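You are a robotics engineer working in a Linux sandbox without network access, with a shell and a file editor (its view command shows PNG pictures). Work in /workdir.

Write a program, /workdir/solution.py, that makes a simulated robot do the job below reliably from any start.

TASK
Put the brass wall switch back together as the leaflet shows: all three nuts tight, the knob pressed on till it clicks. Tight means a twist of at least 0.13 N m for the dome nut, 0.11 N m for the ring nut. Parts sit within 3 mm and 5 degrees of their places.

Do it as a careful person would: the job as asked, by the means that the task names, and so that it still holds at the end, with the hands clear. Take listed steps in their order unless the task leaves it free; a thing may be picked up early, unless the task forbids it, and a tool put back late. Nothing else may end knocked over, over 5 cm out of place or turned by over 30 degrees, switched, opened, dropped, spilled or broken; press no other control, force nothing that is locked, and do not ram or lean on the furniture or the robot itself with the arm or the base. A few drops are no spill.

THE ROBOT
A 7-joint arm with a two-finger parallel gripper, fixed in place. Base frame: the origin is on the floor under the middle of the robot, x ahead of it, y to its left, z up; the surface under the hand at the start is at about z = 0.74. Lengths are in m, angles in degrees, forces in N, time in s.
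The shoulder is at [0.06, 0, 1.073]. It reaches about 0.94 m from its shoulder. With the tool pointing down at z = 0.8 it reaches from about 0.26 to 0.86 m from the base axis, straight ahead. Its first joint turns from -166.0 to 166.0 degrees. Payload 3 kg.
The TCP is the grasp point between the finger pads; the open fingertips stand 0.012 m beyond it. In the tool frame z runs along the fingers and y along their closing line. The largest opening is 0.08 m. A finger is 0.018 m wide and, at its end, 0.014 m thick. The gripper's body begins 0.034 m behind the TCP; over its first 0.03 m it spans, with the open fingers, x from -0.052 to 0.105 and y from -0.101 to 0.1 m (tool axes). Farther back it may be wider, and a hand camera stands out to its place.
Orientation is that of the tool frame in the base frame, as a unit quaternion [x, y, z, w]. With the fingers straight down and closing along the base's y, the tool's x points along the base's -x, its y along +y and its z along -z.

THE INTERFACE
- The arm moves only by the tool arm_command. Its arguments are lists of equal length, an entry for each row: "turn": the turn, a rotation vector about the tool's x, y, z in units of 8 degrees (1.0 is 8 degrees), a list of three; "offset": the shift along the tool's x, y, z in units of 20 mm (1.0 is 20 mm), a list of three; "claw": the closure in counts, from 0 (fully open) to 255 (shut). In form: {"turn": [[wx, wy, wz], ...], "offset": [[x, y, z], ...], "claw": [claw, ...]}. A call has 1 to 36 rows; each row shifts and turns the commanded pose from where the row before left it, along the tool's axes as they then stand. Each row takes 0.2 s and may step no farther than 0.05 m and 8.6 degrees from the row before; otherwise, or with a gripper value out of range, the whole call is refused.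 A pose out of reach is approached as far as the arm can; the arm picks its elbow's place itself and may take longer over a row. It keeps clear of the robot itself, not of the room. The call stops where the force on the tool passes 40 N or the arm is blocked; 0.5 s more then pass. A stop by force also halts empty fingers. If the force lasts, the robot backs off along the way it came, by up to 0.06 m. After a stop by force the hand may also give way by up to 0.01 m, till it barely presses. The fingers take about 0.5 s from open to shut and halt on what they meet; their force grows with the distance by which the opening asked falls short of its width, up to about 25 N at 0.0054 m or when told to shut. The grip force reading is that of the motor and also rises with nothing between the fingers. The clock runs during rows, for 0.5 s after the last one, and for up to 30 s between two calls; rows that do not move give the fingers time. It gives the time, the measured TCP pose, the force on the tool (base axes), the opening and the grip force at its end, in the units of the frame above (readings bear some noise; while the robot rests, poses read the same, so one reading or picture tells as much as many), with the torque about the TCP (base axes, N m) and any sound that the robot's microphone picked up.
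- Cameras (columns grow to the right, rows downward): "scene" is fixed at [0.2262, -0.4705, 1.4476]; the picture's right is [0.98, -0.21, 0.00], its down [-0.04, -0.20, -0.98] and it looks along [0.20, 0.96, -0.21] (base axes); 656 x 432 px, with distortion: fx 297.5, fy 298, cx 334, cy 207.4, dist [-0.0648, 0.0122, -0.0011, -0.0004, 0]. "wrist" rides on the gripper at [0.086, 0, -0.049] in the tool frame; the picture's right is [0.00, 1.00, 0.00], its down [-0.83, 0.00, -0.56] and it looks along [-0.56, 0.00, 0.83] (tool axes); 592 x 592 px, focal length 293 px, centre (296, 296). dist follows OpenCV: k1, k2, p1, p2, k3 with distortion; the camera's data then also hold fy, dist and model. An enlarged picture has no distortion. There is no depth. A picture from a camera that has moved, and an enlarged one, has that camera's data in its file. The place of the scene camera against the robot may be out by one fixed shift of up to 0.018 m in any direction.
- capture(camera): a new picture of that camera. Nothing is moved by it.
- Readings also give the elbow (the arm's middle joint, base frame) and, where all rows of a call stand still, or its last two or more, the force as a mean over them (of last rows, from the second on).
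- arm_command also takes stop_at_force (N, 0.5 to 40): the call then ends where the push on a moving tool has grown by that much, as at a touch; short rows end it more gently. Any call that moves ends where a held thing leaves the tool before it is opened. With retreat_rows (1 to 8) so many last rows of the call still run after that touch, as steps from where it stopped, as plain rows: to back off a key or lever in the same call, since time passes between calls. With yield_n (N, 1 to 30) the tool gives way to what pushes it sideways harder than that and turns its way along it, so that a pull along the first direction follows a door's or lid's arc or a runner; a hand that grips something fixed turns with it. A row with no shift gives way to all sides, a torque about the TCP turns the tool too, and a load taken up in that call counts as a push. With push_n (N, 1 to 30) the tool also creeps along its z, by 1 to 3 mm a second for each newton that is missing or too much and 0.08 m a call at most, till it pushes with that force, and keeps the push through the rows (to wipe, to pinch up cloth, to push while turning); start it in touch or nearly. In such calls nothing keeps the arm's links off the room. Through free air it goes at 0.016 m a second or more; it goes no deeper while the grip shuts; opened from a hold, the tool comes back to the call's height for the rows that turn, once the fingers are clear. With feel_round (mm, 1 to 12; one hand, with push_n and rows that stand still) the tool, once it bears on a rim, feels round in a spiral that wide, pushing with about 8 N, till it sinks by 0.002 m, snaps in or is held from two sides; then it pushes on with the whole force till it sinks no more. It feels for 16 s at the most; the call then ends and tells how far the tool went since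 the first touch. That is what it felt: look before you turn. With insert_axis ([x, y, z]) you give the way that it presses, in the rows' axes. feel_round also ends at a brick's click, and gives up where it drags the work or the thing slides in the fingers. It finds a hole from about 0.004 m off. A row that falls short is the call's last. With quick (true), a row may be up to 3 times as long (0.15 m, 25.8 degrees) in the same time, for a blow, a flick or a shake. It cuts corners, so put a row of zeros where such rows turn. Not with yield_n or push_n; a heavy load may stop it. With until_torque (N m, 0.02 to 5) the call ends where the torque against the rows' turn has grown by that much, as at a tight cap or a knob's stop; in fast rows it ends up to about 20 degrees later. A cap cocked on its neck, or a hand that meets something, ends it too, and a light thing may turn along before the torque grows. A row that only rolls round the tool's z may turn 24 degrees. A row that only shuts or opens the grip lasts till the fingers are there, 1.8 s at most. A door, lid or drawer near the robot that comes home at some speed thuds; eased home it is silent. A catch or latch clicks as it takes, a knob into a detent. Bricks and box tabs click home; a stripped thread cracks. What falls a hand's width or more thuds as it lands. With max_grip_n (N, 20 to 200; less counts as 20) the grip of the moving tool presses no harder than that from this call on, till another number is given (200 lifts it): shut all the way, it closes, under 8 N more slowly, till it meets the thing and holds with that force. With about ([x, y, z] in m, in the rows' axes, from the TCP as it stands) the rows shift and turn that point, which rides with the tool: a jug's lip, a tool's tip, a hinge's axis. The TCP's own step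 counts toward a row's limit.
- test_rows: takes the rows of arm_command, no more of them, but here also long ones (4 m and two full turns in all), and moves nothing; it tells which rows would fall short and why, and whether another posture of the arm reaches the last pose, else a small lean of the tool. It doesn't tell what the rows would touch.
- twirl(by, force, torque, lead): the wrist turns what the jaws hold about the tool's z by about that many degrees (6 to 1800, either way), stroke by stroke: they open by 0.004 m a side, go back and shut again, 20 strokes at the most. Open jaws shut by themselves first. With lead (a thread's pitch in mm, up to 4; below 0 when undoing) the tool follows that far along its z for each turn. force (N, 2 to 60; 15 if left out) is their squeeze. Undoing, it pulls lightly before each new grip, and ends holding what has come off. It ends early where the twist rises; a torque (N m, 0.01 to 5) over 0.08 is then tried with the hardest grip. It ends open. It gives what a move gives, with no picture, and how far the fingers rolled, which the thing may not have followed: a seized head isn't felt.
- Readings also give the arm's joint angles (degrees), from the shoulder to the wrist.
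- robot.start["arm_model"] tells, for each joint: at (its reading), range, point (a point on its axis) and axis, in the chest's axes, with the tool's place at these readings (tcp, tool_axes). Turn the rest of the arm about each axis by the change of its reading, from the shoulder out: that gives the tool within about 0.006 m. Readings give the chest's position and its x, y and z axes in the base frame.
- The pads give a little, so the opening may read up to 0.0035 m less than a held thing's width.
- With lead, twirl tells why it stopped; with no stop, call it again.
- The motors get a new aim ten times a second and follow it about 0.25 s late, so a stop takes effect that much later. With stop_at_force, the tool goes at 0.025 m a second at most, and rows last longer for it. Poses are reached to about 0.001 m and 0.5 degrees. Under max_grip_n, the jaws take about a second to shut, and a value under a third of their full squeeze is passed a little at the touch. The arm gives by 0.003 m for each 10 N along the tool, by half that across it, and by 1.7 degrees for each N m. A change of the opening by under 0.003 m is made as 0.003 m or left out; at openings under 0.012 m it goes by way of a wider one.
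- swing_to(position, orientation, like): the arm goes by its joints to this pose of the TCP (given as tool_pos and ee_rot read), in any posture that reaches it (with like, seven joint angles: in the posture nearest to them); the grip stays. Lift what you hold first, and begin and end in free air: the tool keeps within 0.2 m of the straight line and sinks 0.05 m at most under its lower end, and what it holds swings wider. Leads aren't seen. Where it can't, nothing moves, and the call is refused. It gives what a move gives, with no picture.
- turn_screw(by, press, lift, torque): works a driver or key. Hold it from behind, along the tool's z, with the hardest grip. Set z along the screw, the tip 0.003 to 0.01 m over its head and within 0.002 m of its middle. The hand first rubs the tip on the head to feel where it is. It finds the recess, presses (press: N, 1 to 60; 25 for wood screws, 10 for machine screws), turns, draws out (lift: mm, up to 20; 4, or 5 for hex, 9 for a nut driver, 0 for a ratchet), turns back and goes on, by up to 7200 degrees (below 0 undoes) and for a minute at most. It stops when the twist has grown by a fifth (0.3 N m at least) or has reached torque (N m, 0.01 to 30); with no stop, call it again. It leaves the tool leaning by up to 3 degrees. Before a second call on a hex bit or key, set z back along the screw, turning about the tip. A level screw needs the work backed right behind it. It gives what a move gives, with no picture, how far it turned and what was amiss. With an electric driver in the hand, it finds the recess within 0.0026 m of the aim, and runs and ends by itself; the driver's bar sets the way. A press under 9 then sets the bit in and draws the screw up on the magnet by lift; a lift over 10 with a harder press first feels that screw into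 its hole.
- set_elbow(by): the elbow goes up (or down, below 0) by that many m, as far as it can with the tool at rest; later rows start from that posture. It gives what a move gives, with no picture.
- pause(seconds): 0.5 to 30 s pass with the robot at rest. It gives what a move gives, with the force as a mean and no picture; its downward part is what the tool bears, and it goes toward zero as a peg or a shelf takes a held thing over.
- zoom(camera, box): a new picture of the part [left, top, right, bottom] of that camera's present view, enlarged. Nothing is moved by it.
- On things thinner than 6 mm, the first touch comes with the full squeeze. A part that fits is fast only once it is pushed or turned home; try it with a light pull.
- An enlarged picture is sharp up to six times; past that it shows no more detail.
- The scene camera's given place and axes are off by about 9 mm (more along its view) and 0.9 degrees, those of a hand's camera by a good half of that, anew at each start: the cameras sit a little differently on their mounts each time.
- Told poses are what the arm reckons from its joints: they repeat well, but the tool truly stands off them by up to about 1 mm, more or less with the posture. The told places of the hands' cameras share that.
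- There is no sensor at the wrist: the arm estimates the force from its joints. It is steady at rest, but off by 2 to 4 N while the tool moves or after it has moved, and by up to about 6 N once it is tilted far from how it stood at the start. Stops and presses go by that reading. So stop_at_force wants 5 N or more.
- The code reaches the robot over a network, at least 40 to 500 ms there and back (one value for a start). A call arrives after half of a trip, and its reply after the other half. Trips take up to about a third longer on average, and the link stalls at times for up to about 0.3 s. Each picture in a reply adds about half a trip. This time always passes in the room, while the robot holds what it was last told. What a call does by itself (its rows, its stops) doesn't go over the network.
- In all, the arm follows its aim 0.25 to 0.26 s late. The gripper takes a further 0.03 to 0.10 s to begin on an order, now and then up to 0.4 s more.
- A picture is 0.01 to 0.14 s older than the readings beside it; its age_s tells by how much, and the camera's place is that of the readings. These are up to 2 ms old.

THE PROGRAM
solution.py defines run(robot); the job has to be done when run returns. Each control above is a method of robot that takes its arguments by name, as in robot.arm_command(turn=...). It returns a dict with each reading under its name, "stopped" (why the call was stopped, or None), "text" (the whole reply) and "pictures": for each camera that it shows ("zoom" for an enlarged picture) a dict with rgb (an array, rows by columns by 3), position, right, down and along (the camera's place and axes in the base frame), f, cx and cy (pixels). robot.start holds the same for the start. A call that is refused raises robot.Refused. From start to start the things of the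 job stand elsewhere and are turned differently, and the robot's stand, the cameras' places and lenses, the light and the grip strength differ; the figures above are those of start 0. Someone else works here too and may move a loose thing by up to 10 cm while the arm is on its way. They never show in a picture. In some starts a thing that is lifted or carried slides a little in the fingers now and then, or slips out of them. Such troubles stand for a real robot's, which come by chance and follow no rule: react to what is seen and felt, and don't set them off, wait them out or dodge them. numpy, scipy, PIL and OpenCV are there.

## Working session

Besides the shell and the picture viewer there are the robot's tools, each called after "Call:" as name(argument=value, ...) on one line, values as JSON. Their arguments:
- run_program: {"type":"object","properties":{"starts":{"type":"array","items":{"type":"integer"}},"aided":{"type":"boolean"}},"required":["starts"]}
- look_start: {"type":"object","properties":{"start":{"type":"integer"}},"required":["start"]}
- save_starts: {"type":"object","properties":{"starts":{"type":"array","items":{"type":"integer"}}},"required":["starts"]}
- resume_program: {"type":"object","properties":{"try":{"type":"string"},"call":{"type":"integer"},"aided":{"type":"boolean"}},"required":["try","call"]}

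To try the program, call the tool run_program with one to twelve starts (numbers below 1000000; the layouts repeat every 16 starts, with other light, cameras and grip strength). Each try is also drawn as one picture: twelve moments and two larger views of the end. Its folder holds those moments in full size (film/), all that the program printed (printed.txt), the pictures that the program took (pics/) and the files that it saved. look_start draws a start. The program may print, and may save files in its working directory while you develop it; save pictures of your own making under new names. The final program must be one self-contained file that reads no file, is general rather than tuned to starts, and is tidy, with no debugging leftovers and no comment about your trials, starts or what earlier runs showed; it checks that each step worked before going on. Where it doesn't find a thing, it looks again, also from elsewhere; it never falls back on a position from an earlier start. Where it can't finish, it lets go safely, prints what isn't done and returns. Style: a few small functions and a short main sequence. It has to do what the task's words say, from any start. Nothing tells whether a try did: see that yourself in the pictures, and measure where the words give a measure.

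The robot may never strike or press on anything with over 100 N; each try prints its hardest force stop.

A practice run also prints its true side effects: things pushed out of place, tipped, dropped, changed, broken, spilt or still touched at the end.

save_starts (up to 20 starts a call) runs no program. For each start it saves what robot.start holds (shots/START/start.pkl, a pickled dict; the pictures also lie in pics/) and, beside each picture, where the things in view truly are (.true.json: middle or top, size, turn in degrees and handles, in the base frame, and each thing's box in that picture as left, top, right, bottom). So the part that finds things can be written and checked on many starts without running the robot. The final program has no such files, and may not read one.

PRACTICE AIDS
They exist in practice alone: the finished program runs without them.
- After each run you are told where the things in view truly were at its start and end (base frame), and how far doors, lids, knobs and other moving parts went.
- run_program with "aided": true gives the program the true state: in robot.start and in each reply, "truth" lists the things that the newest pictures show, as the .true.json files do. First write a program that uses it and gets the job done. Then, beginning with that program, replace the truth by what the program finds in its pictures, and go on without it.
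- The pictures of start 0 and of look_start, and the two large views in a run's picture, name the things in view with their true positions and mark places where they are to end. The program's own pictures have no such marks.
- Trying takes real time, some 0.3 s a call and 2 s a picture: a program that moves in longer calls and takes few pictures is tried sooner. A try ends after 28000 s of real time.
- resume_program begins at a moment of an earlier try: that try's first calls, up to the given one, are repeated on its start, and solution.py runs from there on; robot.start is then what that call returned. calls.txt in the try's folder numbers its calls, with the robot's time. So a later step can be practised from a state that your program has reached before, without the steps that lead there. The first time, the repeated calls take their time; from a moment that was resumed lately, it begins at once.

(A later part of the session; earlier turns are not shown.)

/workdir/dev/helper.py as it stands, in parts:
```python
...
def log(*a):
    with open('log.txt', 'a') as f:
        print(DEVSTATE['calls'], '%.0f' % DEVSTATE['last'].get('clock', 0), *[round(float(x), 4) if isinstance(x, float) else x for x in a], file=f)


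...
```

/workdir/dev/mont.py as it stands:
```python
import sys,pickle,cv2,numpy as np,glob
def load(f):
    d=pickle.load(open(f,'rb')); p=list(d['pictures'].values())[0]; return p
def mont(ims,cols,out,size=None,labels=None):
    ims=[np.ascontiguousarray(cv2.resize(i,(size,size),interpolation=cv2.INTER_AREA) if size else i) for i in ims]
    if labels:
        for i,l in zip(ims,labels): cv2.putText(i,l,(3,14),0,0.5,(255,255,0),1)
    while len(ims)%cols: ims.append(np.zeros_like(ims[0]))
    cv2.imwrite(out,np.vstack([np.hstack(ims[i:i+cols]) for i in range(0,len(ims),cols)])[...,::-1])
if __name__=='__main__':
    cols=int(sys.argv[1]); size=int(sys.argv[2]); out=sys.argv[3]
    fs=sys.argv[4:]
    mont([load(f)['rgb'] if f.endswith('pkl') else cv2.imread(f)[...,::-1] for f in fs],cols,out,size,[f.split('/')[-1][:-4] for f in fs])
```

Call:
run_program(starts=[12,13,14,15,18,19,21,22,24,26,27,29], aided=true)

```text
start 12: the program ran to its end; ended at 1120 s after 426 calls; force stops 0; side effects: none; picture: runs/031_start12/film.png
truly, at the start (base frame, m): switch grid middle [0.231, 0.68, 0.744], turned 37.0 degrees; rocker switch middle [0.341, 0.575, 0.759], turned -63.0 degrees; rocker switch middle [0.294, 0.36, 0.759], turned -161.0 degrees; dimmer module middle [0.405, 0.387, 0.766], turned 112.0 degrees; pilot lamp middle [0.562, 0.282, 0.759], turned -60.0 degrees; brass cover plate middle [0.756, 0.284, 0.746], turned 174.0 degrees; dome nut middle [0.575, 0.103, 0.747], turned -65.0 degrees; dome nut middle [0.334, 0.482, 0.747], turned -90.0 degrees; ring nut middle [0.376, 0.46, 0.744], turned -169.0 degrees; dimmer knob middle [0.545, 0.15, 0.75], turned -125.0 degrees
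truly, at the end (base frame, m): switch grid middle [0.488, 0.432, 0.787], turned 135.0 degrees; rocker switch middle [0.455, 0.465, 0.79], turned -45.0 degrees; rocker switch middle [0.477, 0.443, 0.79], turned -45.0 degrees; pilot lamp middle [0.52, 0.398, 0.79], turned -46.0 degrees; brass cover plate middle [0.487, 0.432, 0.797], turned -45.0 degrees; dome nut middle [0.542, 0.378, 0.811], turned -167.0 degrees; dome nut middle [0.434, 0.485, 0.811], turned 150.0 degrees; dimmer knob middle [0.498, 0.421, 0.816], turned 53.0 degrees; leaflet middle [0.588, 0.621, 0.873], turned -43.0 degrees
The switch is together.

start 13: the program ran to its end; ended at 1280 s after 480 calls; force stops 0; side effects: none; picture: runs/031_start13/film.png
truly, at the start (base frame, m): switch grid middle [0.264, 0.753, 0.744], turned 131.0 degrees; rocker switch middle [0.425, 0.599, 0.759], turned 106.0 degrees; rocker switch middle [0.465, 0.19, 0.759], turned 32.0 degrees; dimmer module middle [0.168, 0.536, 0.766], turned -179.0 degrees; pilot lamp middle [0.394, 0.374, 0.759], turned -24.0 degrees; brass cover plate middle [0.642, 0.231, 0.746], turned 134.0 degrees; dome nut middle [0.441, 0.348, 0.747], turned -155.0 degrees; dome nut middle [0.531, 0.122, 0.747], turned -1.0 degrees; ring nut middle [0.428, 0.249, 0.744], turned 49.0 degrees; dimmer knob middle [0.547, 0.376, 0.75], turned -145.0 degrees
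truly, at the end (base frame, m): switch grid middle [0.452, 0.467, 0.787], turned 135.0 degrees; rocker switch middle [0.441, 0.478, 0.79], turned -45.0 degrees; rocker switch middle [0.419, 0.5, 0.79], turned 135.0 degrees; pilot lamp middle [0.485, 0.434, 0.79], turned 135.0 degrees; brass cover plate middle [0.452, 0.467, 0.797], turned -45.0 degrees; dome nut middle [0.506, 0.413, 0.811], turned 7.0 degrees; dome nut middle [0.399, 0.52, 0.811], turned -90.0 degrees; dimmer knob middle [0.463, 0.456, 0.816], turned 23.0 degrees; leaflet middle [0.621, 0.627, 0.873], turned -44.0 degrees
Setback: the fingers closed on 0 mm instead of the dome
The switch is together.

start 14: the program ran to its end; ended at 1215 s after 421 calls; force stops 1, the hardest at 40 N; side effects: none; picture: runs/031_start14/film.png
truly, at the start (base frame, m): switch grid middle [0.419, 0.706, 0.744], turned 142.0 degrees; rocker switch middle [0.264, 0.62, 0.759], turned 67.0 degrees; rocker switch middle [0.387, 0.548, 0.759], turned 44.0 degrees; dimmer module middle [0.442, 0.473, 0.766], turned 104.0 degrees; pilot lamp middle [0.613, 0.217, 0.759], turned -40.0 degrees; brass cover plate middle [0.726, 0.33, 0.746], turned 122.0 degrees; dome nut middle [0.558, 0.361, 0.747], turned -10.0 degrees; dome nut middle [0.563, 0.28, 0.747], turned 38.0 degrees; ring nut middle [0.48, 0.41, 0.744], turned -158.0 degrees; dimmer knob middle [0.465, 0.334, 0.75], turned -157.0 degrees
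truly, at the end (base frame, m): switch grid middle [0.558, 0.503, 0.787], turned 135.0 degrees; rocker switch middle [0.525, 0.536, 0.79], turned 135.0 degrees; rocker switch middle [0.547, 0.514, 0.79], turned 135.0 degrees; pilot lamp middle [0.591, 0.47, 0.79], turned 135.0 degrees; brass cover plate middle [0.558, 0.503, 0.797], turned -44.0 degrees; dome nut middle [0.505, 0.556, 0.811], turned 174.0 degrees; dome nut middle [0.612, 0.449, 0.811], turned -61.0 degrees; dimmer knob middle [0.569, 0.493, 0.816], turned 22.0 degrees; leaflet middle [0.707, 0.678, 0.873], turned -47.0 degrees
The switch is together.

start 15: the program ran to its end; ended at 1230 s after 517 calls; force stops 0; side effects: none; picture: runs/031_start15/film.png
truly, at the start (base frame, m): switch grid middle [0.317, 0.642, 0.744], turned -18.0 degrees; rocker switch middle [0.412, 0.771, 0.759], turned 160.0 degrees; rocker switch middle [0.455, 0.414, 0.759], turned 180.0 degrees; dimmer module middle [0.66, 0.526, 0.766], turned 141.0 degrees; pilot lamp middle [0.596, 0.222, 0.759], turned -14.0 degrees; brass cover plate middle [0.717, 0.345, 0.746], turned 62.0 degrees; dome nut middle [0.606, 0.407, 0.747], turned -95.0 degrees; dome nut middle [0.401, 0.517, 0.747], turned 122.0 degrees; ring nut middle [0.54, 0.294, 0.744], turned -8.0 degrees; dimmer knob middle [0.473, 0.495, 0.75], turned -102.0 degrees
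truly, at the end (base frame, m): switch grid middle [0.523, 0.537, 0.787], turned 135.0 degrees; rocker switch middle [0.512, 0.548, 0.79], turned -45.0 degrees; rocker switch middle [0.49, 0.57, 0.79], turned -45.0 degrees; pilot lamp middle [0.556, 0.504, 0.79], turned 135.0 degrees; brass cover plate middle [0.523, 0.538, 0.797], turned -45.0 degrees; dome nut middle [0.577, 0.484, 0.811], turned 52.0 degrees; dome nut middle [0.469, 0.591, 0.811], turned 47.0 degrees; dimmer knob middle [0.534, 0.526, 0.816], turned 7.0 degrees; leaflet middle [0.692, 0.706, 0.873], turned -45.0 degrees
Setback: a part slipped out of the fingers
Setback: the fingers closed on 0 mm instead of the dome
The switch is together.

start 18: the program ran to its end; ended at 1040 s after 422 calls; force stops 0; side effects: none; picture: runs/031_start18/film.png
truly, at the start (base frame, m): switch grid middle [0.276, 0.773, 0.744], turned 152.0 degrees; rocker switch middle [0.276, 0.452, 0.759], turned 127.0 degrees; rocker switch middle [0.304, 0.517, 0.759], turned -91.0 degrees; dimmer module middle [0.369, 0.363, 0.766], turned -129.0 degrees; pilot lamp middle [0.482, 0.282, 0.759], turned 84.0 degrees; brass cover plate middle [0.665, 0.206, 0.746], turned 70.0 degrees; dome nut middle [0.599, 0.377, 0.747], turned -120.0 degrees; dome nut middle [0.564, 0.541, 0.747], turned 142.0 degrees; ring nut middle [0.656, 0.421, 0.744], turned -105.0 degrees; dimmer knob middle [0.425, 0.422, 0.75], turned 30.0 degrees
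truly, at the end (base frame, m): switch grid middle [0.488, 0.502, 0.787], turned -45.0 degrees; rocker switch middle [0.455, 0.535, 0.79], turned 135.0 degrees; rocker switch middle [0.477, 0.513, 0.79], turned -45.0 degrees; pilot lamp middle [0.521, 0.469, 0.79], turned 135.0 degrees; brass cover plate middle [0.488, 0.502, 0.797], turned -45.0 degrees; dome nut middle [0.434, 0.556, 0.811], turned 8.0 degrees; dome nut middle [0.541, 0.449, 0.811], turned 43.0 degrees; dimmer knob middle [0.499, 0.491, 0.816], turned 122.0 degrees; leaflet middle [0.604, 0.688, 0.873], turned -45.0 degrees
The switch is together.

start 19: the program ran to its end; ended at 1267 s after 463 calls; force stops 0; side effects: none; picture: runs/031_start19/film.png
truly, at the start (base frame, m): switch grid middle [0.784, 0.164, 0.744], turned 48.0 degrees; rocker switch middle [0.7, 0.31, 0.759], turned 138.0 degrees; rocker switch middle [0.658, 0.062, 0.759], turned -123.0 degrees; dimmer module middle [0.569, 0.091, 0.766], turned 97.0 degrees; pilot lamp middle [0.675, -0.241, 0.759], turned -153.0 degrees; brass cover plate middle [0.832, -0.247, 0.746], turned -87.0 degrees; dome nut middle [0.549, 0.0, 0.747], turned 133.0 degrees; dome nut middle [0.631, -0.17, 0.747], turned -70.0 degrees; dimmer knob middle [0.674, -0.087, 0.75], turned 34.0 degrees
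truly, at the end (base frame, m): switch grid middle [0.75, -0.04, 0.787], turned 89.0 degrees; rocker switch middle [0.75, 0.006, 0.79], turned -90.0 degrees; rocker switch middle [0.75, -0.025, 0.79], turned -91.0 degrees; pilot lamp middle [0.75, -0.087, 0.79], turned -91.0 degrees; brass cover plate middle [0.75, -0.041, 0.797], turned -90.0 degrees; dome nut middle [0.75, -0.116, 0.811], turned 21.0 degrees; dome nut middle [0.75, 0.036, 0.811], turned -87.0 degrees; dimmer knob middle [0.75, -0.056, 0.816], turned 134.0 degrees; leaflet middle [0.989, -0.04, 0.873], turned -90.0 degrees
The switch is together.

start 21: the program ran to its end; ended at 1318 s after 544 calls; force stops 0; side effects: none; picture: runs/031_start21/film.png
truly, at the start (base frame, m): switch grid middle [0.449, 0.706, 0.744], turned -59.0 degrees; rocker switch middle [0.375, 0.616, 0.759], turned -22.0 degrees; rocker switch middle [0.382, 0.404, 0.759], turned 154.0 degrees; dimmer module middle [0.614, 0.556, 0.766], turned -43.0 degrees; pilot lamp middle [0.48, 0.452, 0.759], turned 148.0 degrees; brass cover plate middle [0.841, 0.273, 0.746], turned -15.0 degrees; dome nut middle [0.557, 0.62, 0.747], turned 17.0 degrees; dome nut middle [0.705, 0.374, 0.747], turned -32.0 degrees; ring nut middle [0.765, 0.385, 0.744], turned 161.0 degrees; dimmer knob middle [0.759, 0.451, 0.75], turned -75.0 degrees
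truly, at the end (base frame, m): switch grid middle [0.594, 0.468, 0.787], turned -45.0 degrees; rocker switch middle [0.582, 0.479, 0.79], turned 135.0 degrees; rocker switch middle [0.561, 0.5, 0.79], turned -45.0 degrees; pilot lamp middle [0.626, 0.435, 0.79], turned 135.0 degrees; brass cover plate middle [0.593, 0.467, 0.797], turned -45.0 degrees; dome nut middle [0.648, 0.413, 0.811], turned -116.0 degrees; dome nut middle [0.54, 0.521, 0.811], turned -143.0 degrees; dimmer knob middle [0.605, 0.457, 0.816], turned 56.0 degrees; leaflet middle [0.763, 0.636, 0.873], turned -45.0 degrees
Setback: the fingers closed on 0 mm instead of the lamp
The switch is together.

start 22: the program ran to its end; ended at 1079 s after 429 calls; force stops 0; side effects: none; picture: runs/031_start22/film.png
truly, at the start (base frame, m): switch grid middle [0.397, 0.656, 0.744], turned -75.0 degrees; rocker switch middle [0.197, 0.636, 0.759], turned 96.0 degrees; rocker switch middle [0.461, 0.375, 0.759], turned 111.0 degrees; dimmer module middle [0.53, 0.565, 0.766], turned 137.0 degrees; pilot lamp middle [0.41, 0.426, 0.759], turned 62.0 degrees; brass cover plate middle [0.715, 0.312, 0.746], turned 48.0 degrees; dome nut middle [0.626, 0.448, 0.747], turned 30.0 degrees; dome nut middle [0.71, 0.193, 0.747], turned -68.0 degrees; ring nut middle [0.342, 0.46, 0.744], turned -10.0 degrees; dimmer knob middle [0.592, 0.329, 0.75], turned -122.0 degrees
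truly, at the end (base frame, m): switch grid middle [0.524, 0.467, 0.787], turned -45.0 degrees; rocker switch middle [0.513, 0.478, 0.79], turned 135.0 degrees; rocker switch middle [0.491, 0.5, 0.79], turned 135.0 degrees; pilot lamp middle [0.557, 0.434, 0.79], turned 135.0 degrees; brass cover plate middle [0.523, 0.467, 0.797], turned -45.0 degrees; dome nut middle [0.577, 0.413, 0.811], turned 44.0 degrees; dome nut middle [0.47, 0.52, 0.811], turned -155.0 degrees; dimmer knob middle [0.535, 0.456, 0.816], turned 42.0 degrees; leaflet middle [0.692, 0.635, 0.873], turned -45.0 degrees
The switch is together.

start 24: the program ran to its end; ended at 1055 s after 428 calls; force stops 0; side effects: none; picture: runs/031_start24/film.png
truly, at the start (base frame, m): switch grid middle [0.401, 0.753, 0.744], turned -84.0 degrees; rocker switch middle [0.314, 0.64, 0.759], turned -8.0 degrees; rocker switch middle [0.391, 0.492, 0.759], turned 27.0 degrees; dimmer module middle [0.465, 0.443, 0.766], turned 6.0 degrees; pilot lamp middle [0.51, 0.597, 0.759], turned -58.0 degrees; brass cover plate middle [0.758, 0.278, 0.746], turned -101.0 degrees; dome nut middle [0.681, 0.519, 0.747], turned -135.0 degrees; dome nut middle [0.472, 0.367, 0.747], turned 43.0 degrees; ring nut middle [0.577, 0.352, 0.744], turned 89.0 degrees; dimmer knob middle [0.558, 0.276, 0.75], turned 103.0 degrees
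truly, at the end (base frame, m): switch grid middle [0.594, 0.466, 0.787], turned -45.0 degrees; rocker switch middle [0.584, 0.477, 0.79], turned 135.0 degrees; rocker switch middle [0.562, 0.499, 0.79], turned 135.0 degrees; pilot lamp middle [0.627, 0.433, 0.79], turned -45.0 degrees; brass cover plate middle [0.594, 0.466, 0.797], turned -45.0 degrees; dome nut middle [0.648, 0.413, 0.811], turned 109.0 degrees; dome nut middle [0.54, 0.52, 0.811], turned 29.0 degrees; dimmer knob middle [0.605, 0.455, 0.816], turned -83.0 degrees; leaflet middle [0.763, 0.635, 0.873], turned -45.0 degrees
The switch is together.

start 26: the program ran to its end; ended at 1150 s after 474 calls; force stops 0; side effects: none; picture: runs/031_start26/film.png
truly, at the start (base frame, m): switch grid middle [0.479, 0.631, 0.744], turned -49.0 degrees; rocker switch middle [0.465, 0.458, 0.759], turned -158.0 degrees; rocker switch middle [0.35, 0.461, 0.759], turned 86.0 degrees; dimmer module middle [0.74, 0.425, 0.766], turned 9.0 degrees; pilot lamp middle [0.416, 0.409, 0.759], turned -144.0 degrees; brass cover plate middle [0.867, 0.192, 0.746], turned 137.0 degrees; dome nut middle [0.634, 0.274, 0.747], turned 38.0 degrees; dome nut middle [0.752, 0.274, 0.747], turned 25.0 degrees; ring nut middle [0.545, 0.392, 0.744], turned -111.0 degrees; dimmer knob middle [0.697, 0.233, 0.75], turned 152.0 degrees
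truly, at the end (base frame, m): switch grid middle [0.63, 0.431, 0.787], turned -45.0 degrees; rocker switch middle [0.597, 0.464, 0.79], turned -45.0 degrees; rocker switch middle [0.618, 0.442, 0.79], turned 135.0 degrees; pilot lamp middle [0.662, 0.398, 0.79], turned -45.0 degrees; brass cover plate middle [0.629, 0.431, 0.797], turned -45.0 degrees; dome nut middle [0.683, 0.378, 0.811], turned -149.0 degrees; dome nut middle [0.576, 0.485, 0.811], turned -104.0 degrees; dimmer knob middle [0.64, 0.42, 0.816], turned -36.0 degrees; leaflet middle [0.798, 0.6, 0.873], turned -45.0 degrees
Setback: the fingers closed on 0 mm instead of the dimmer
The switch is together.

start 27: the program ran to its end; ended at 1275 s after 349 calls; force stops 0; side effects: none; picture: runs/031_start27/film.png
truly, at the start (base frame, m): switch grid middle [0.411, 0.687, 0.744], turned 37.0 degrees; rocker switch middle [0.531, 0.684, 0.759], turned -105.0 degrees; rocker switch middle [0.488, 0.529, 0.759], turned -55.0 degrees; dimmer module middle [0.636, 0.609, 0.766], turned -151.0 degrees; pilot lamp middle [0.244, 0.684, 0.759], turned 26.0 degrees; brass cover plate middle [0.84, 0.355, 0.746], turned 118.0 degrees; dome nut middle [0.45, 0.592, 0.747], turned -133.0 degrees; dome nut middle [0.754, 0.237, 0.747], turned -8.0 degrees; ring nut middle [0.564, 0.343, 0.744], turned 97.0 degrees; dimmer knob middle [0.451, 0.45, 0.75], turned -105.0 degrees
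truly, at the end (base frame, m): switch grid middle [0.411, 0.687, 0.744], turned 37.0 degrees; rocker switch middle [0.403, 0.545, 0.759], turned -165.0 degrees; rocker switch middle [0.488, 0.529, 0.759], turned -55.0 degrees; dimmer module middle [0.616, 0.66, 0.758], turned -157.0 degrees; pilot lamp middle [0.244, 0.684, 0.759], turned 26.0 degrees; brass cover plate middle [0.84, 0.355, 0.746], turned 118.0 degrees; dome nut middle [0.45, 0.592, 0.747], turned -133.0 degrees; dome nut middle [0.754, 0.237, 0.747], turned -8.0 degrees; ring nut middle [0.564, 0.343, 0.744], turned 97.0 degrees; dimmer knob middle [0.451, 0.45, 0.75], turned -105.0 degrees; leaflet middle [0.763, 0.706, 0.873], turned -45.0 degrees
Setback: a part slipped out of the fingers
Setback: there is no way to grasp the dimmer
Setback: there is no way to grasp the dimmer
Setback: there is no way to grasp the dimmer
Setback: there is no way to grasp the dimmer
Setback: there is no way to grasp the dimmer
Setback: there is no way to grasp the dimmer
Setback: there is no way to grasp the dimmer
Not done: grid, rocker, rocker, dimmer, lamp, plate, ring, dome, dome, knob

start 29: the program ran to its end; ended at 1141 s after 447 calls; force stops 0; side effects: none; picture: runs/031_start29/film.png
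truly, at the start (base frame, m): switch grid middle [0.264, 0.753, 0.744], turned 131.0 degrees; rocker switch middle [0.425, 0.599, 0.759], turned 106.0 degrees; rocker switch middle [0.465, 0.19, 0.759], turned 32.0 degrees; dimmer module middle [0.168, 0.536, 0.766], turned -179.0 degrees; pilot lamp middle [0.394, 0.374, 0.759], turned -24.0 degrees; brass cover plate middle [0.642, 0.231, 0.746], turned 134.0 degrees; dome nut middle [0.441, 0.348, 0.747], turned -155.0 degrees; dome nut middle [0.531, 0.122, 0.747], turned -1.0 degrees; ring nut middle [0.428, 0.249, 0.744], turned 49.0 degrees; dimmer knob middle [0.547, 0.376, 0.75], turned -145.0 degrees
truly, at the end (base frame, m): switch grid middle [0.453, 0.467, 0.787], turned 134.0 degrees; rocker switch middle [0.442, 0.478, 0.79], turned -45.0 degrees; rocker switch middle [0.42, 0.499, 0.79], turned 135.0 degrees; pilot lamp middle [0.485, 0.434, 0.79], turned 135.0 degrees; brass cover plate middle [0.453, 0.467, 0.797], turned -44.0 degrees; dome nut middle [0.506, 0.413, 0.811], turned 20.0 degrees; dome nut middle [0.399, 0.52, 0.811], turned -91.0 degrees; dimmer knob middle [0.464, 0.456, 0.816], turned 24.0 degrees; leaflet middle [0.621, 0.627, 0.873], turned -44.0 degrees
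The switch is together.
```

```bash
cd /workdir && cat > dev/sum.sh <<'EOF'
#!/bin/bash
for d in runs/$1_start*; do echo "--- $d grip $(grep ' width ' $d/log.txt | tail -1 | awk '{print $5}')"; grep -E "${2:-SETBACK|SLIP|STOPPED|short|felt|examine|Traceback|Error|tight|nipped|pressed|crack}" $d/log.txt | cut -c1-${3:-130} | sed 's/the twist at the wrist rose to the torque asked for/TW/'; done
EOF
chmod +x dev/sum.sh; dev/sum.sh 031
```

```text
--- runs/031_start12 grip 43.6
268 671 tight True T[-0.6  1.3 -1.8] y106 t0
270 685 nipped TW 2.0 T[-1.6  1.3 -1.8] y94 t0
329 856 tight True T[-0.6  0.5 -0.4] y150 t0
331 869 nipped TW 2.0 T[-0.6  0.5 -0.4] y150 t0
390 1041 tight True T[ 0.1  1.1 -0.6] y-158 t0
392 1054 nipped TW 22.0 T[ 0.1  1.1 -0.6] y-167 t0
419 1108 pressed [ 0.1 -0.2  0.8  0.3  0.  -0.1] [-9.8, -7.3, 30.1] snap
421 1112 short [-1.   0.6 13.6 -0.3 -0.1  0.2] None
--- runs/031_start13 grip 42.9
178 419 felt [-0.2 -0.4 -0.1  0.2 -0.1 -0. ]  T[ 1.2 -1.6  0.3] y135 t0
270 690 tight True T[ 0.8 -1.2 -1.9] y-35 t0
272 703 nipped TW 7.0 T[ 0.8 -2.2 -1.9] y-33 t0
331 880 tight True T[ 1.5 -1.9 -0.5] y-73 t0
333 897 nipped None 50.0 T[ 1.5 -1.9 -0.5] y-90 t0
347 925 SETBACK the fingers closed on 0 mm instead of the dome
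369 975 examine dome 0.86 [155.3 -75.5  -0.5] 1 T[ 0.4 -1.4 -0.3] y-155 t0
423 1150 tight True T[ 0.7 -1.8 -0.4] y9 t0
425 1164 nipped TW 1.0 T[ 0.7 -1.8 -0.4] y7 t0
466 1252 felt [-0.5  0.4 -0.2  0.1 -0.2  0.2]  T[ 2.4 -1.8 -1. ] y22 t0
473 1268 pressed [-0.7 -0.4  2.2  0.1  0.2 -0. ] [-9.1, -10.6, 29.7] snap
475 1272 short [ 0.2 -0.2 13.8  0.   0.  -0. ] None
--- runs/031_start14 grip 31.0
172 429 STOPPED stopped in row 1: the force on the tool passed its limit at 40 N (the readings are from after the stop); the comma
253 700 tight True T[-0.4  1.3 -2.9] y39 t0
255 714 nipped TW 2.0 T[-1.4  1.3 -2.9] y35 t0
323 931 tight True T[ 0.3 -0.4 -0.6] y178 t0
325 946 nipped TW 1.0 T[ 0.3 -0.4 -0.6] y174 t0
384 1128 tight True T[-0.2 -0.  -0.5] y-55 t0
386 1141 nipped TW 2.0 T[-0.2 -0.  -0.5] y-61 t0
414 1201 pressed [ 0.3 -0.5  1.4  0.1  0.3 -0.2] [-10.5, -9.0, 31.0] snap
416 1206 short [ 0.2  1.  16.3 -0.3 -0.1 -0. ] None
--- runs/031_start15 grip 27.4
270 622 tight True T[ 1.1 -0.5 -2.9] y-100 t0
272 636 nipped TW 9.0 T[ 2.1 -0.5 -2.9] y-98 t0
288 662 STOPPED stopped in row 6: the held thing left the tool; the commanded pose is now the measured one [1.8, 2.0, 1.6]
288 662 SLIP at [-73.  -78.8  85.6]
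288 662 SETBACK a part slipped out of the fingers
310 702 examine dome 0.94 [151.1 -33.7  -1. ] 1 T[0.6 0.8 0.2] y-95 t0
317 721 examine dome 0.85 [-130.4 -123.4   -0.7] 2 T[ 0.3  0.7 -0.1] y156 t0
325 746 SETBACK the fingers closed on 0 mm instead of the dome
347 786 examine dome 0.95 [151.3 -33.7  -0.7] 1 T[ 0.5  0.9 -0.1] y-95 t0
354 805 examine dome 0.88 [-186.8  -98.5   -0.8] 1 T[-0.2  1.   0. ] y159 t0
401 945 tight True T[ 0.4 -0.2 -0.1] y47 t0
403 954 nipped None 50.0 T[ 0.4 -0.2 -0.1] y47 t0
462 1113 tight True T[ 0.9  0.2 -0.5] y58 t0
464 1127 nipped TW 17.0 T[ 0.9  0.2 -0.5] y52 t0
510 1220 pressed [ 0.1 -0.2  1.1  0.3  0.1  0.2] [-7.2, -8.0, 30.8] snap
512 1224 short [-0.4  0.4 15.6 -0.3 -0.1 -0. ] None
--- runs/031_start18 grip 26.8
109 246 felt [-1.4  0.4  0.  -0.1  0.7  0.6]  T[-0.2  0.6 -0.3] y135 t0
261 609 tight True T[ 0.  -0.4 -2.2] y92 t0
263 622 nipped TW 2.0 T[ 0.  -0.4 -2.2] y90 t0
323 788 tight True T[-0.1  0.  -0.8] y14 t0
325 797 nipped None 50.0 T[-0.1  0.  -0.8] y8 t0
384 963 tight True T[-0.4  0.7 -0.8] y50 t0
386 977 nipped TW 22.0 T[-0.4  0.7 -0.8] y43 t0
409 1017 felt [-0.2 -0.1  0.5  0.1 -0.  -0. ]  T[-0.4  0.1 -0.5] y123 t0
415 1029 pressed [-0.3 -0.8  1.7  0.2  0.2  0.3] [-6.7, -8.1, 29.8] snap
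417 1033 short [ 0.1  0.4 15.9  0.   0.   0. ] None
--- runs/031_start19 grip 35.9
179 451 felt [ 0.5  0.2 -0.4 -0.1 -0.3 -0.1]  T[ 0.7 -0.1 -0. ] y-90 t0
288 758 tight True T[ 0.3 -1.2 -1.6] y-86 t0
290 772 nipped TW 2.0 T[ 0.3 -1.2 -1.6] y-95 t0
348 954 tight True T[ 0.5 -0.5 -0.7] y-87 t0
350 968 nipped TW 2.0 T[ 0.5 -0.5 -0.7] y-88 t0
409 1149 tight True T[ 0.3 -0.5 -0.4] y23 t0
411 1161 nipped TW 2.0 T[ 0.3 -0.5 -0.4] y21 t0
456 1254 pressed [-0.  -0.3  1.3  0.4 -0.1  0.2] [-11.7, 1.8, 29.5] snap
458 1258 short [ 0.3 -0.1 15.2 -0.2 -0.1  0. ] None
--- runs/031_start21 grip 39.0
171 387 SETBACK the fingers closed on 0 mm instead of the lamp
193 440 examine lamp 0.86 [-111.7 -128.     0.1] 0 T[ 0.1 -0.4  0.6] y149 t0
333 796 tight True T[-0.2  0.7 -1.5] y3 t0
335 809 nipped TW 2.0 T[-0.2  0.7 -1.5] y4 t0
410 991 tight True T[-0.1  0.7  0.1] y-142 t0
412 1003 nipped TW 2.0 T[-0.1  0.7  0.1] y-143 t0
490 1204 tight True T[ 0.5 -0.1 -0.3] y-117 t0
492 1216 nipped TW 2.0 T[ 0.5 -0.1 -0.3] y-116 t0
537 1308 pressed [-0.  -0.4  1.1  0.3  0.  -0.1] [-8.2, -7.9, 29.8] snap
539 1311 short [-0.1  0.8 15.5 -0.3 -0.  -0. ] None
--- runs/031_start22 grip 45.5
272 663 tight True T[-0.8  0.4 -2.5] y-110 t0
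274 676 nipped TW 2.0 T[-0.8  0.4 -2.5] y-116 t0
332 835 tight True T[ 0.1 -0.5  0.1] y-155 t0
334 848 nipped TW 1.0 T[ 0.1 -0.5  0.1] y-155 t0
391 1003 tight True T[-0.1  0.1 -0.3] y48 t0
393 1016 nipped TW 2.0 T[-0.1  0.1 -0.3] y44 t0
422 1069 pressed [ 0.5 -0.2  1.2  0.2  0.2 -0. ] [-8.9, -11.5, 30.8] snap
424 1072 short [-0.1 -0.  15.8 -0.3 -0.2 -0. ] None
--- runs/031_start24 grip 42.8
269 633 tight True T[ 0.4 -0.2 -1.6] y-94 t0
271 646 nipped TW 18.0 T[ 0.4 -0.2 -1.6] y-100 t0
329 807 tight True T[ 0.1 -0.5 -0.1] y40 t0
331 820 nipped TW 1.0 T[ 0.1 -0.5 -0.1] y29 t0
390 977 tight True T[ 0.5  0.2 -0.1] y116 t0
392 991 nipped TW 18.0 T[ 0.5  0.2 -0.1] y109 t0
414 1032 felt [ 0.4  0.4  0.9  0.8 -0.2 -0.3]  T[-0.6  0.6  0.1] y-82 t1
421 1045 pressed [ 0.1 -0.7  0.8  0.   0.1 -0.2] [-10.0, -8.2, 28.8] snap
423 1048 short [-0.3  0.5 16.4  0.   0.   0. ] None
--- runs/031_start26 grip 40.3
112 243 SETBACK the fingers closed on 0 mm instead of the dimmer
134 299 examine dimmer 0.84 [-1.8 88.  -0.3] 0 T[-0.1  0.7  0.2] y16 t0
314 726 tight True T[-0.2  0.8 -2.2] y85 t0
316 740 nipped TW 2.0 T[-0.2  0.8 -2.2] y85 t0
374 898 tight True T[ 0.6  0.1 -0.7] y-99 t0
376 912 nipped TW 22.0 T[ 0.6  0.1 -0.7] y-104 t0
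436 1074 tight True T[ 0.   0.4 -0.7] y-149 t0
438 1088 nipped TW 2.0 T[ 0.   0.4 -0.7] y-149 t0
467 1140 pressed [-0.1  0.   1.4 -0.1 -0.1 -0. ] [-12.2, -9.5, 30.2] snap
469 1143 short [ 0.6  0.  16.7 -0.1  0.1  0. ] None
--- runs/031_start27 grip 33.8
66 160 STOPPED stopped in row 5: the held thing left the tool; the commanded pose is now the measured one [4.0, -0.9, 0.0]
66 160 SLIP at [-20.2  80.8 104. ]
66 160 SETBACK a part slipped out of the fingers
88 225 examine rocker 0.77 [-69.2 -80.6  -0.5] 0 T[ 0.2 -0.1  0.8] y-55 t0
95 259 examine rocker 0.74 [-140.5 -129.7   -0.5] 0 T[0.2 0.4 0.8] y-165 t0
102 294 examine dimmer 0.74 [-52.5  95.3  34. ] 130 T[-0.4  0.5  0.6] y-157 t130
102 294 SETBACK there is no way to grasp the dimmer
124 371 examine rocker 0.79 [-69.3 -80.5  -0.6] 0 T[ 0.1 -0.1  0.8] y-55 t0
131 405 examine rocker 0.76 [-140.5 -129.6   -0.7] 0 T[0.1 0.3 1. ] y-165 t0
138 439 examine dimmer 0.8 [-52.6  95.4  34. ] 131 T[-0.4  0.3  0.6] y-157 t130
138 439 SETBACK there is no way to grasp the dimmer
160 513 examine rocker 0.77 [-140.4 -129.6   -0.4] 0 T[0.  0.4 0.6] y-165 t0
167 546 examine rocker 0.31 [156.2 135.3  38.5] 86 T[-325.1   -6.8  -20.9] y-55 t0
174 578 examine rocker 0.38 [-176.9  159.9   37.7] 129 T[ -83.4 -236.1   -6.8] y-55 t0
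181 609 examine rocker 0.78 [-69.2 -80.7  -0.3] 0 T[0.2 0.1 0.6] y-55 t0
188 643 examine dimmer 0.79 [-52.5  95.6  33.5] 130 T[-0.6  0.3  1.1] y-157 t130
188 643 SETBACK there is no way to grasp the dimmer
210 718 examine rocker 0.73 [-140.5 -129.6   -0.3] 0 T[0.2 0.3 0.5] y-165 t0
217 751 examine rocker 0.3 [135.  176.8  13.4] 121 T[-314.7  -26.7   15.2] y-55 t0
224 783 examine rocker 0.45 [-183.7  142.3   36.8] 42 T[ -87.6 -244.3  -31.8] y-55 t0
231 814 examine rocker 0.79 [-69.3 -80.6  -0.5] 0 T[ 0.2 -0.1  0.8] y-55 t0
238 848 examine dimmer 0.74 [-52.6  95.5  33.9] 131 T[-0.6  0.2  0.7] y-157 t130
238 848 SETBACK there is no way to grasp the dimmer
260 921 examine rocker 0.78 [-69.4 -80.5  -0.6] 0 T[ 0.2 -0.2  0.8] y-55 t0
267 954 examine rocker 0.75 [-140.5 -129.7   -0.3] 0 T[0.2 0.4 0.5] y-165 t0
274 986 examine dimmer 0.75 [-52.5  95.5  33.7] 131 T[-0.7  0.4  0.8] y-157 t130
274 986 SETBACK there is no way to grasp the dimmer
296 1056 examine rocker 0.79 [-69.3 -80.4  -0.5] 0 T[-0.  -0.2  0.7] y-55 t0
303 1088 examine rocker 0.74 [-140.5 -129.6   -0.3] 0 T[0.1 0.2 0.5] y-165 t0
310 1121 examine dimmer 0.78 [-52.6  95.5  33.7] 130 T[-0.4  0.3  0.8] y-157 t130
310 1121 SETBACK there is no way to grasp the dimmer
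332 1193 examine rocker 0.79 [-69.4 -80.6  -0.4] 0 T[ 0.2 -0.2  0.6] y-55 t0
339 1226 examine rocker 0.74 [-140.4 -129.5   -0.3] 0 T[-0.   0.3  0.6] y-165 t0
346 1258 examine dimmer 0.79 [-52.6  95.8  33.5] 131 T[-0.7  0.1  1.2] y-157 t130
346 1258 SETBACK there is no way to grasp the dimmer
--- runs/031_start29 grip 44.9
272 675 tight True T[ 2.  -1.5 -1.5] y-37 t0
274 688 nipped TW 2.0 T[ 2.  -0.5 -1.5] y-38 t0
332 849 tight True T[ 1.4 -0.5  0. ] y-72 t0
334 864 nipped TW 31.0 T[ 1.4 -0.5  0. ] y-92 t0
393 1028 tight True T[ 0.8 -0.4  0.3] y28 t0
395 1041 nipped TW 17.0 T[ 0.8 -0.4  0.3] y20 t0
434 1118 felt [ 0.2 -0.2  0.3  0.4 -0.1  0.2]  T[ 0.4  0.3 -0. ] y24 t0
440 1130 pressed [ 0.2 -0.6  1.3  0.3  0.1 -0.1] [-6.8, -9.3, 29.8] snap
442 1134 short [ 0.2  0.5 13.  -0.2 -0.2  0. ] None
```

```bash
cd /workdir && awk '$1>=150 && $1<=182' runs/031_start14/log.txt | cut -c1-260; sed -n 160,176p runs/031_start14/calls.txt; awk '$1>=36 && $1<=67' runs/031_start27/log.txt | cut -c1-160; python dev/mont.py 2 560 tmp/m.png runs/031_start27/0102_examine_dimmer.jpg $(ls runs/031_start14/01[5-7]*load*.jpg | tail -1)
```

```text
150 377 down [ 0.2  0.2 -0.7 -0.2  0.1  0. ] 
151 379 width 0.0409 31.1
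155 388 load lamp 0.29 [-0.1 -0.  -0.   0.   0.3 -0. ] 0.0409 T[ 0.6 -0.4 -3.6] y135 t0
155 388 slid 0.82 [-0.1 -0.  -4.6 -0.1  0.1 -0.4]
156 388 refit grid 0.94 [-0.1 -0.2  0.1  0.  -0.   0. ] T[-0.1 -0.4  0.3] y135 t0
159 401 lower [ 0.1 -0.4  0.   0.1  0.1 -0.2] [-0.6, -1.6, 0.7] True
164 409 inspect lamp 0.97 [   0.6    0.9   -0.3   -0.1   -0.2 -179.5] T[0.7 0.1 0.7] y136 t0
164 409 ===== plate
164 409 grasp plate (0, 0, 0, 10, 47.5, 47) 19.0 T[-0.6 -0.6 -0.4] y122 t0
167 414 check plate 0.93 [-0.4  0.3 -0.2]
167 414 grasp plate (0, 0, 0, 10, 47.5, 47) 19.0 T[-0.6 -0.1 -0.4] y122 t0
171 428 down [ 0.  -0.4 -0.1  0.   0.3  0.1] 
172 429 EXTRA {'stops so far': '1, the hardest at 40 N'}
172 429 STOPPED stopped in row 1: the force on the tool passed its limit at 40 N (the readings are from after the stop); the commanded pose is now the measured one [-1.7, 0.7, -0.4]
172 429 width 0.0579 30.5
173 431 EXTRA {'stops so far': '1, the hardest at 40 N'}
174 433 EXTRA {'stops so far': '1, the hardest at 40 N'}
175 439 EXTRA {'stops so far': '1, the hardest at 40 N'}
176 439 load plate 0.95 [ 0.1  0.1 -0.6 -0.1  0.1  0.1] 0.0579 T[ 0.7 -0.4 -0.6] y-45 t1
177 439 refit box 0.87 [-0.   0.1 -0.  -0.  -0.  -0. ] 
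178 441 EXTRA {'stops so far': '1, the hardest at 40 N'}
179 443 EXTRA {'stops so far': '1, the hardest at 40 N'}
180 449 EXTRA {'stops so far': '1, the hardest at 40 N'}
180 449 lower [-0.1  0.7  0.3 -0.3 -0.   0.1] [-2.6, 2.2, -2.0] True
181 451 EXTRA {'stops so far': '1, the hardest at 40 N'}
182 453 EXTRA {'stops so far': '1, the hardest at 40 N'}
160 402.2 s arm_command
161 404.7 s arm_command
162 405.1 s zoom
163 408.9 s arm_command
164 409.4 s zoom
165 412.9 s arm_command
166 414.2 s arm_command
167 414.7 s zoom
168 419.0 s arm_command
169 420.5 s arm_command
170 424.4 s arm_command
171 427.9 s arm_command
172 429.1 s arm_command
173 430.9 s arm_command
174 433.3 s arm_command
175 438.6 s arm_command
176 439.0 s zoom
39 80 leaflet [ -0.  143.3   0.1] 0.85
39 80 survey grid 0.93 0.28 T[-0.1  0.7  0. ] y37 t0
39 80 survey plate 0.8 0.34 T[-0.1  0.4  0. ] y118 t0
39 80 survey rocker 0.85 0.62 T[0.4 0.2 0.3] y-55 t0
39 80 survey rocker 0.83 0.6 T[0.3 0.8 0.3] y-105 t0
39 80 survey lamp 0.83 0.45 T[-0.3  0.8  0.8] y26 t0
39 80 survey dimmer 0.88 0.5 T[0.4 0.4 0.5] y-151 t0
39 80 survey knob 0.94 0.64 T[-0.1  0.8  0. ] y-105 t0
39 80 survey dome 0.85 0.55 T[ 0.   0.4 -0.5] y-133 t0
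39 80 survey dome 0.81 0.48 T[ 0.2 -0.1 -0.5] y-8 t0
39 80 survey ring 0.73 0.35 T[-0.4 -0.3  0. ] y97 t0
39 80 grasp rocker (0, 0, -16, 8, 5.0, 9) 6.5 T[0.3 0.8 0.3] y-105 t0
42 108 check rocker 0.81 [-0.5 -0.1 -0.6]
42 108 grasp rocker (0, 0, -16, 8, 5.2, 10) 6.6 T[0.3 1.3 0.3] y-105 t0
46 116 down [-0.2  0.5 -0.3 -0.2 -0.2 -0.1] 
47 118 width 0.0412 34.1
52 127 load rocker 0.72 [ 0.6 -0.1 -0.3  0.1  0.7  0.1] 0.0412 T[-0.3 -0.2  0.8] y-165 t1
52 127 slid 0.78 [ 0.3 -0.1 -0.4  0.2  1.3  0.3]
52 127 set down rocker [-140.  -130.    60.2] lean 17 tilt 0 gap -0.0001
56 138 grasp dimmer (0, 180, 24, 8, 6.0, 21) 8.0 T[0.4 0.4 0.5] y-151 t0
59 146 check dimmer 0.79 [ 0.7 -0.3  0.3]
59 146 grasp dimmer (0, 180, 24, 8, 5.9, 21) 7.9 T[-0.4  0.3  0.5] y-151 t0
63 154 down [ 0.4 -0.1  0.2  0.  -0.  -0.1] 
64 156 width 0.0412 33.8
66 160 STOPPED stopped in row 5: the held thing left the tool; the commanded pose is now the measured one [4.0, -0.9, 0.0]
66 160 SLIP at [-20.2  80.8 104. ]
66 160 SETBACK a part slipped out of the fingers
```

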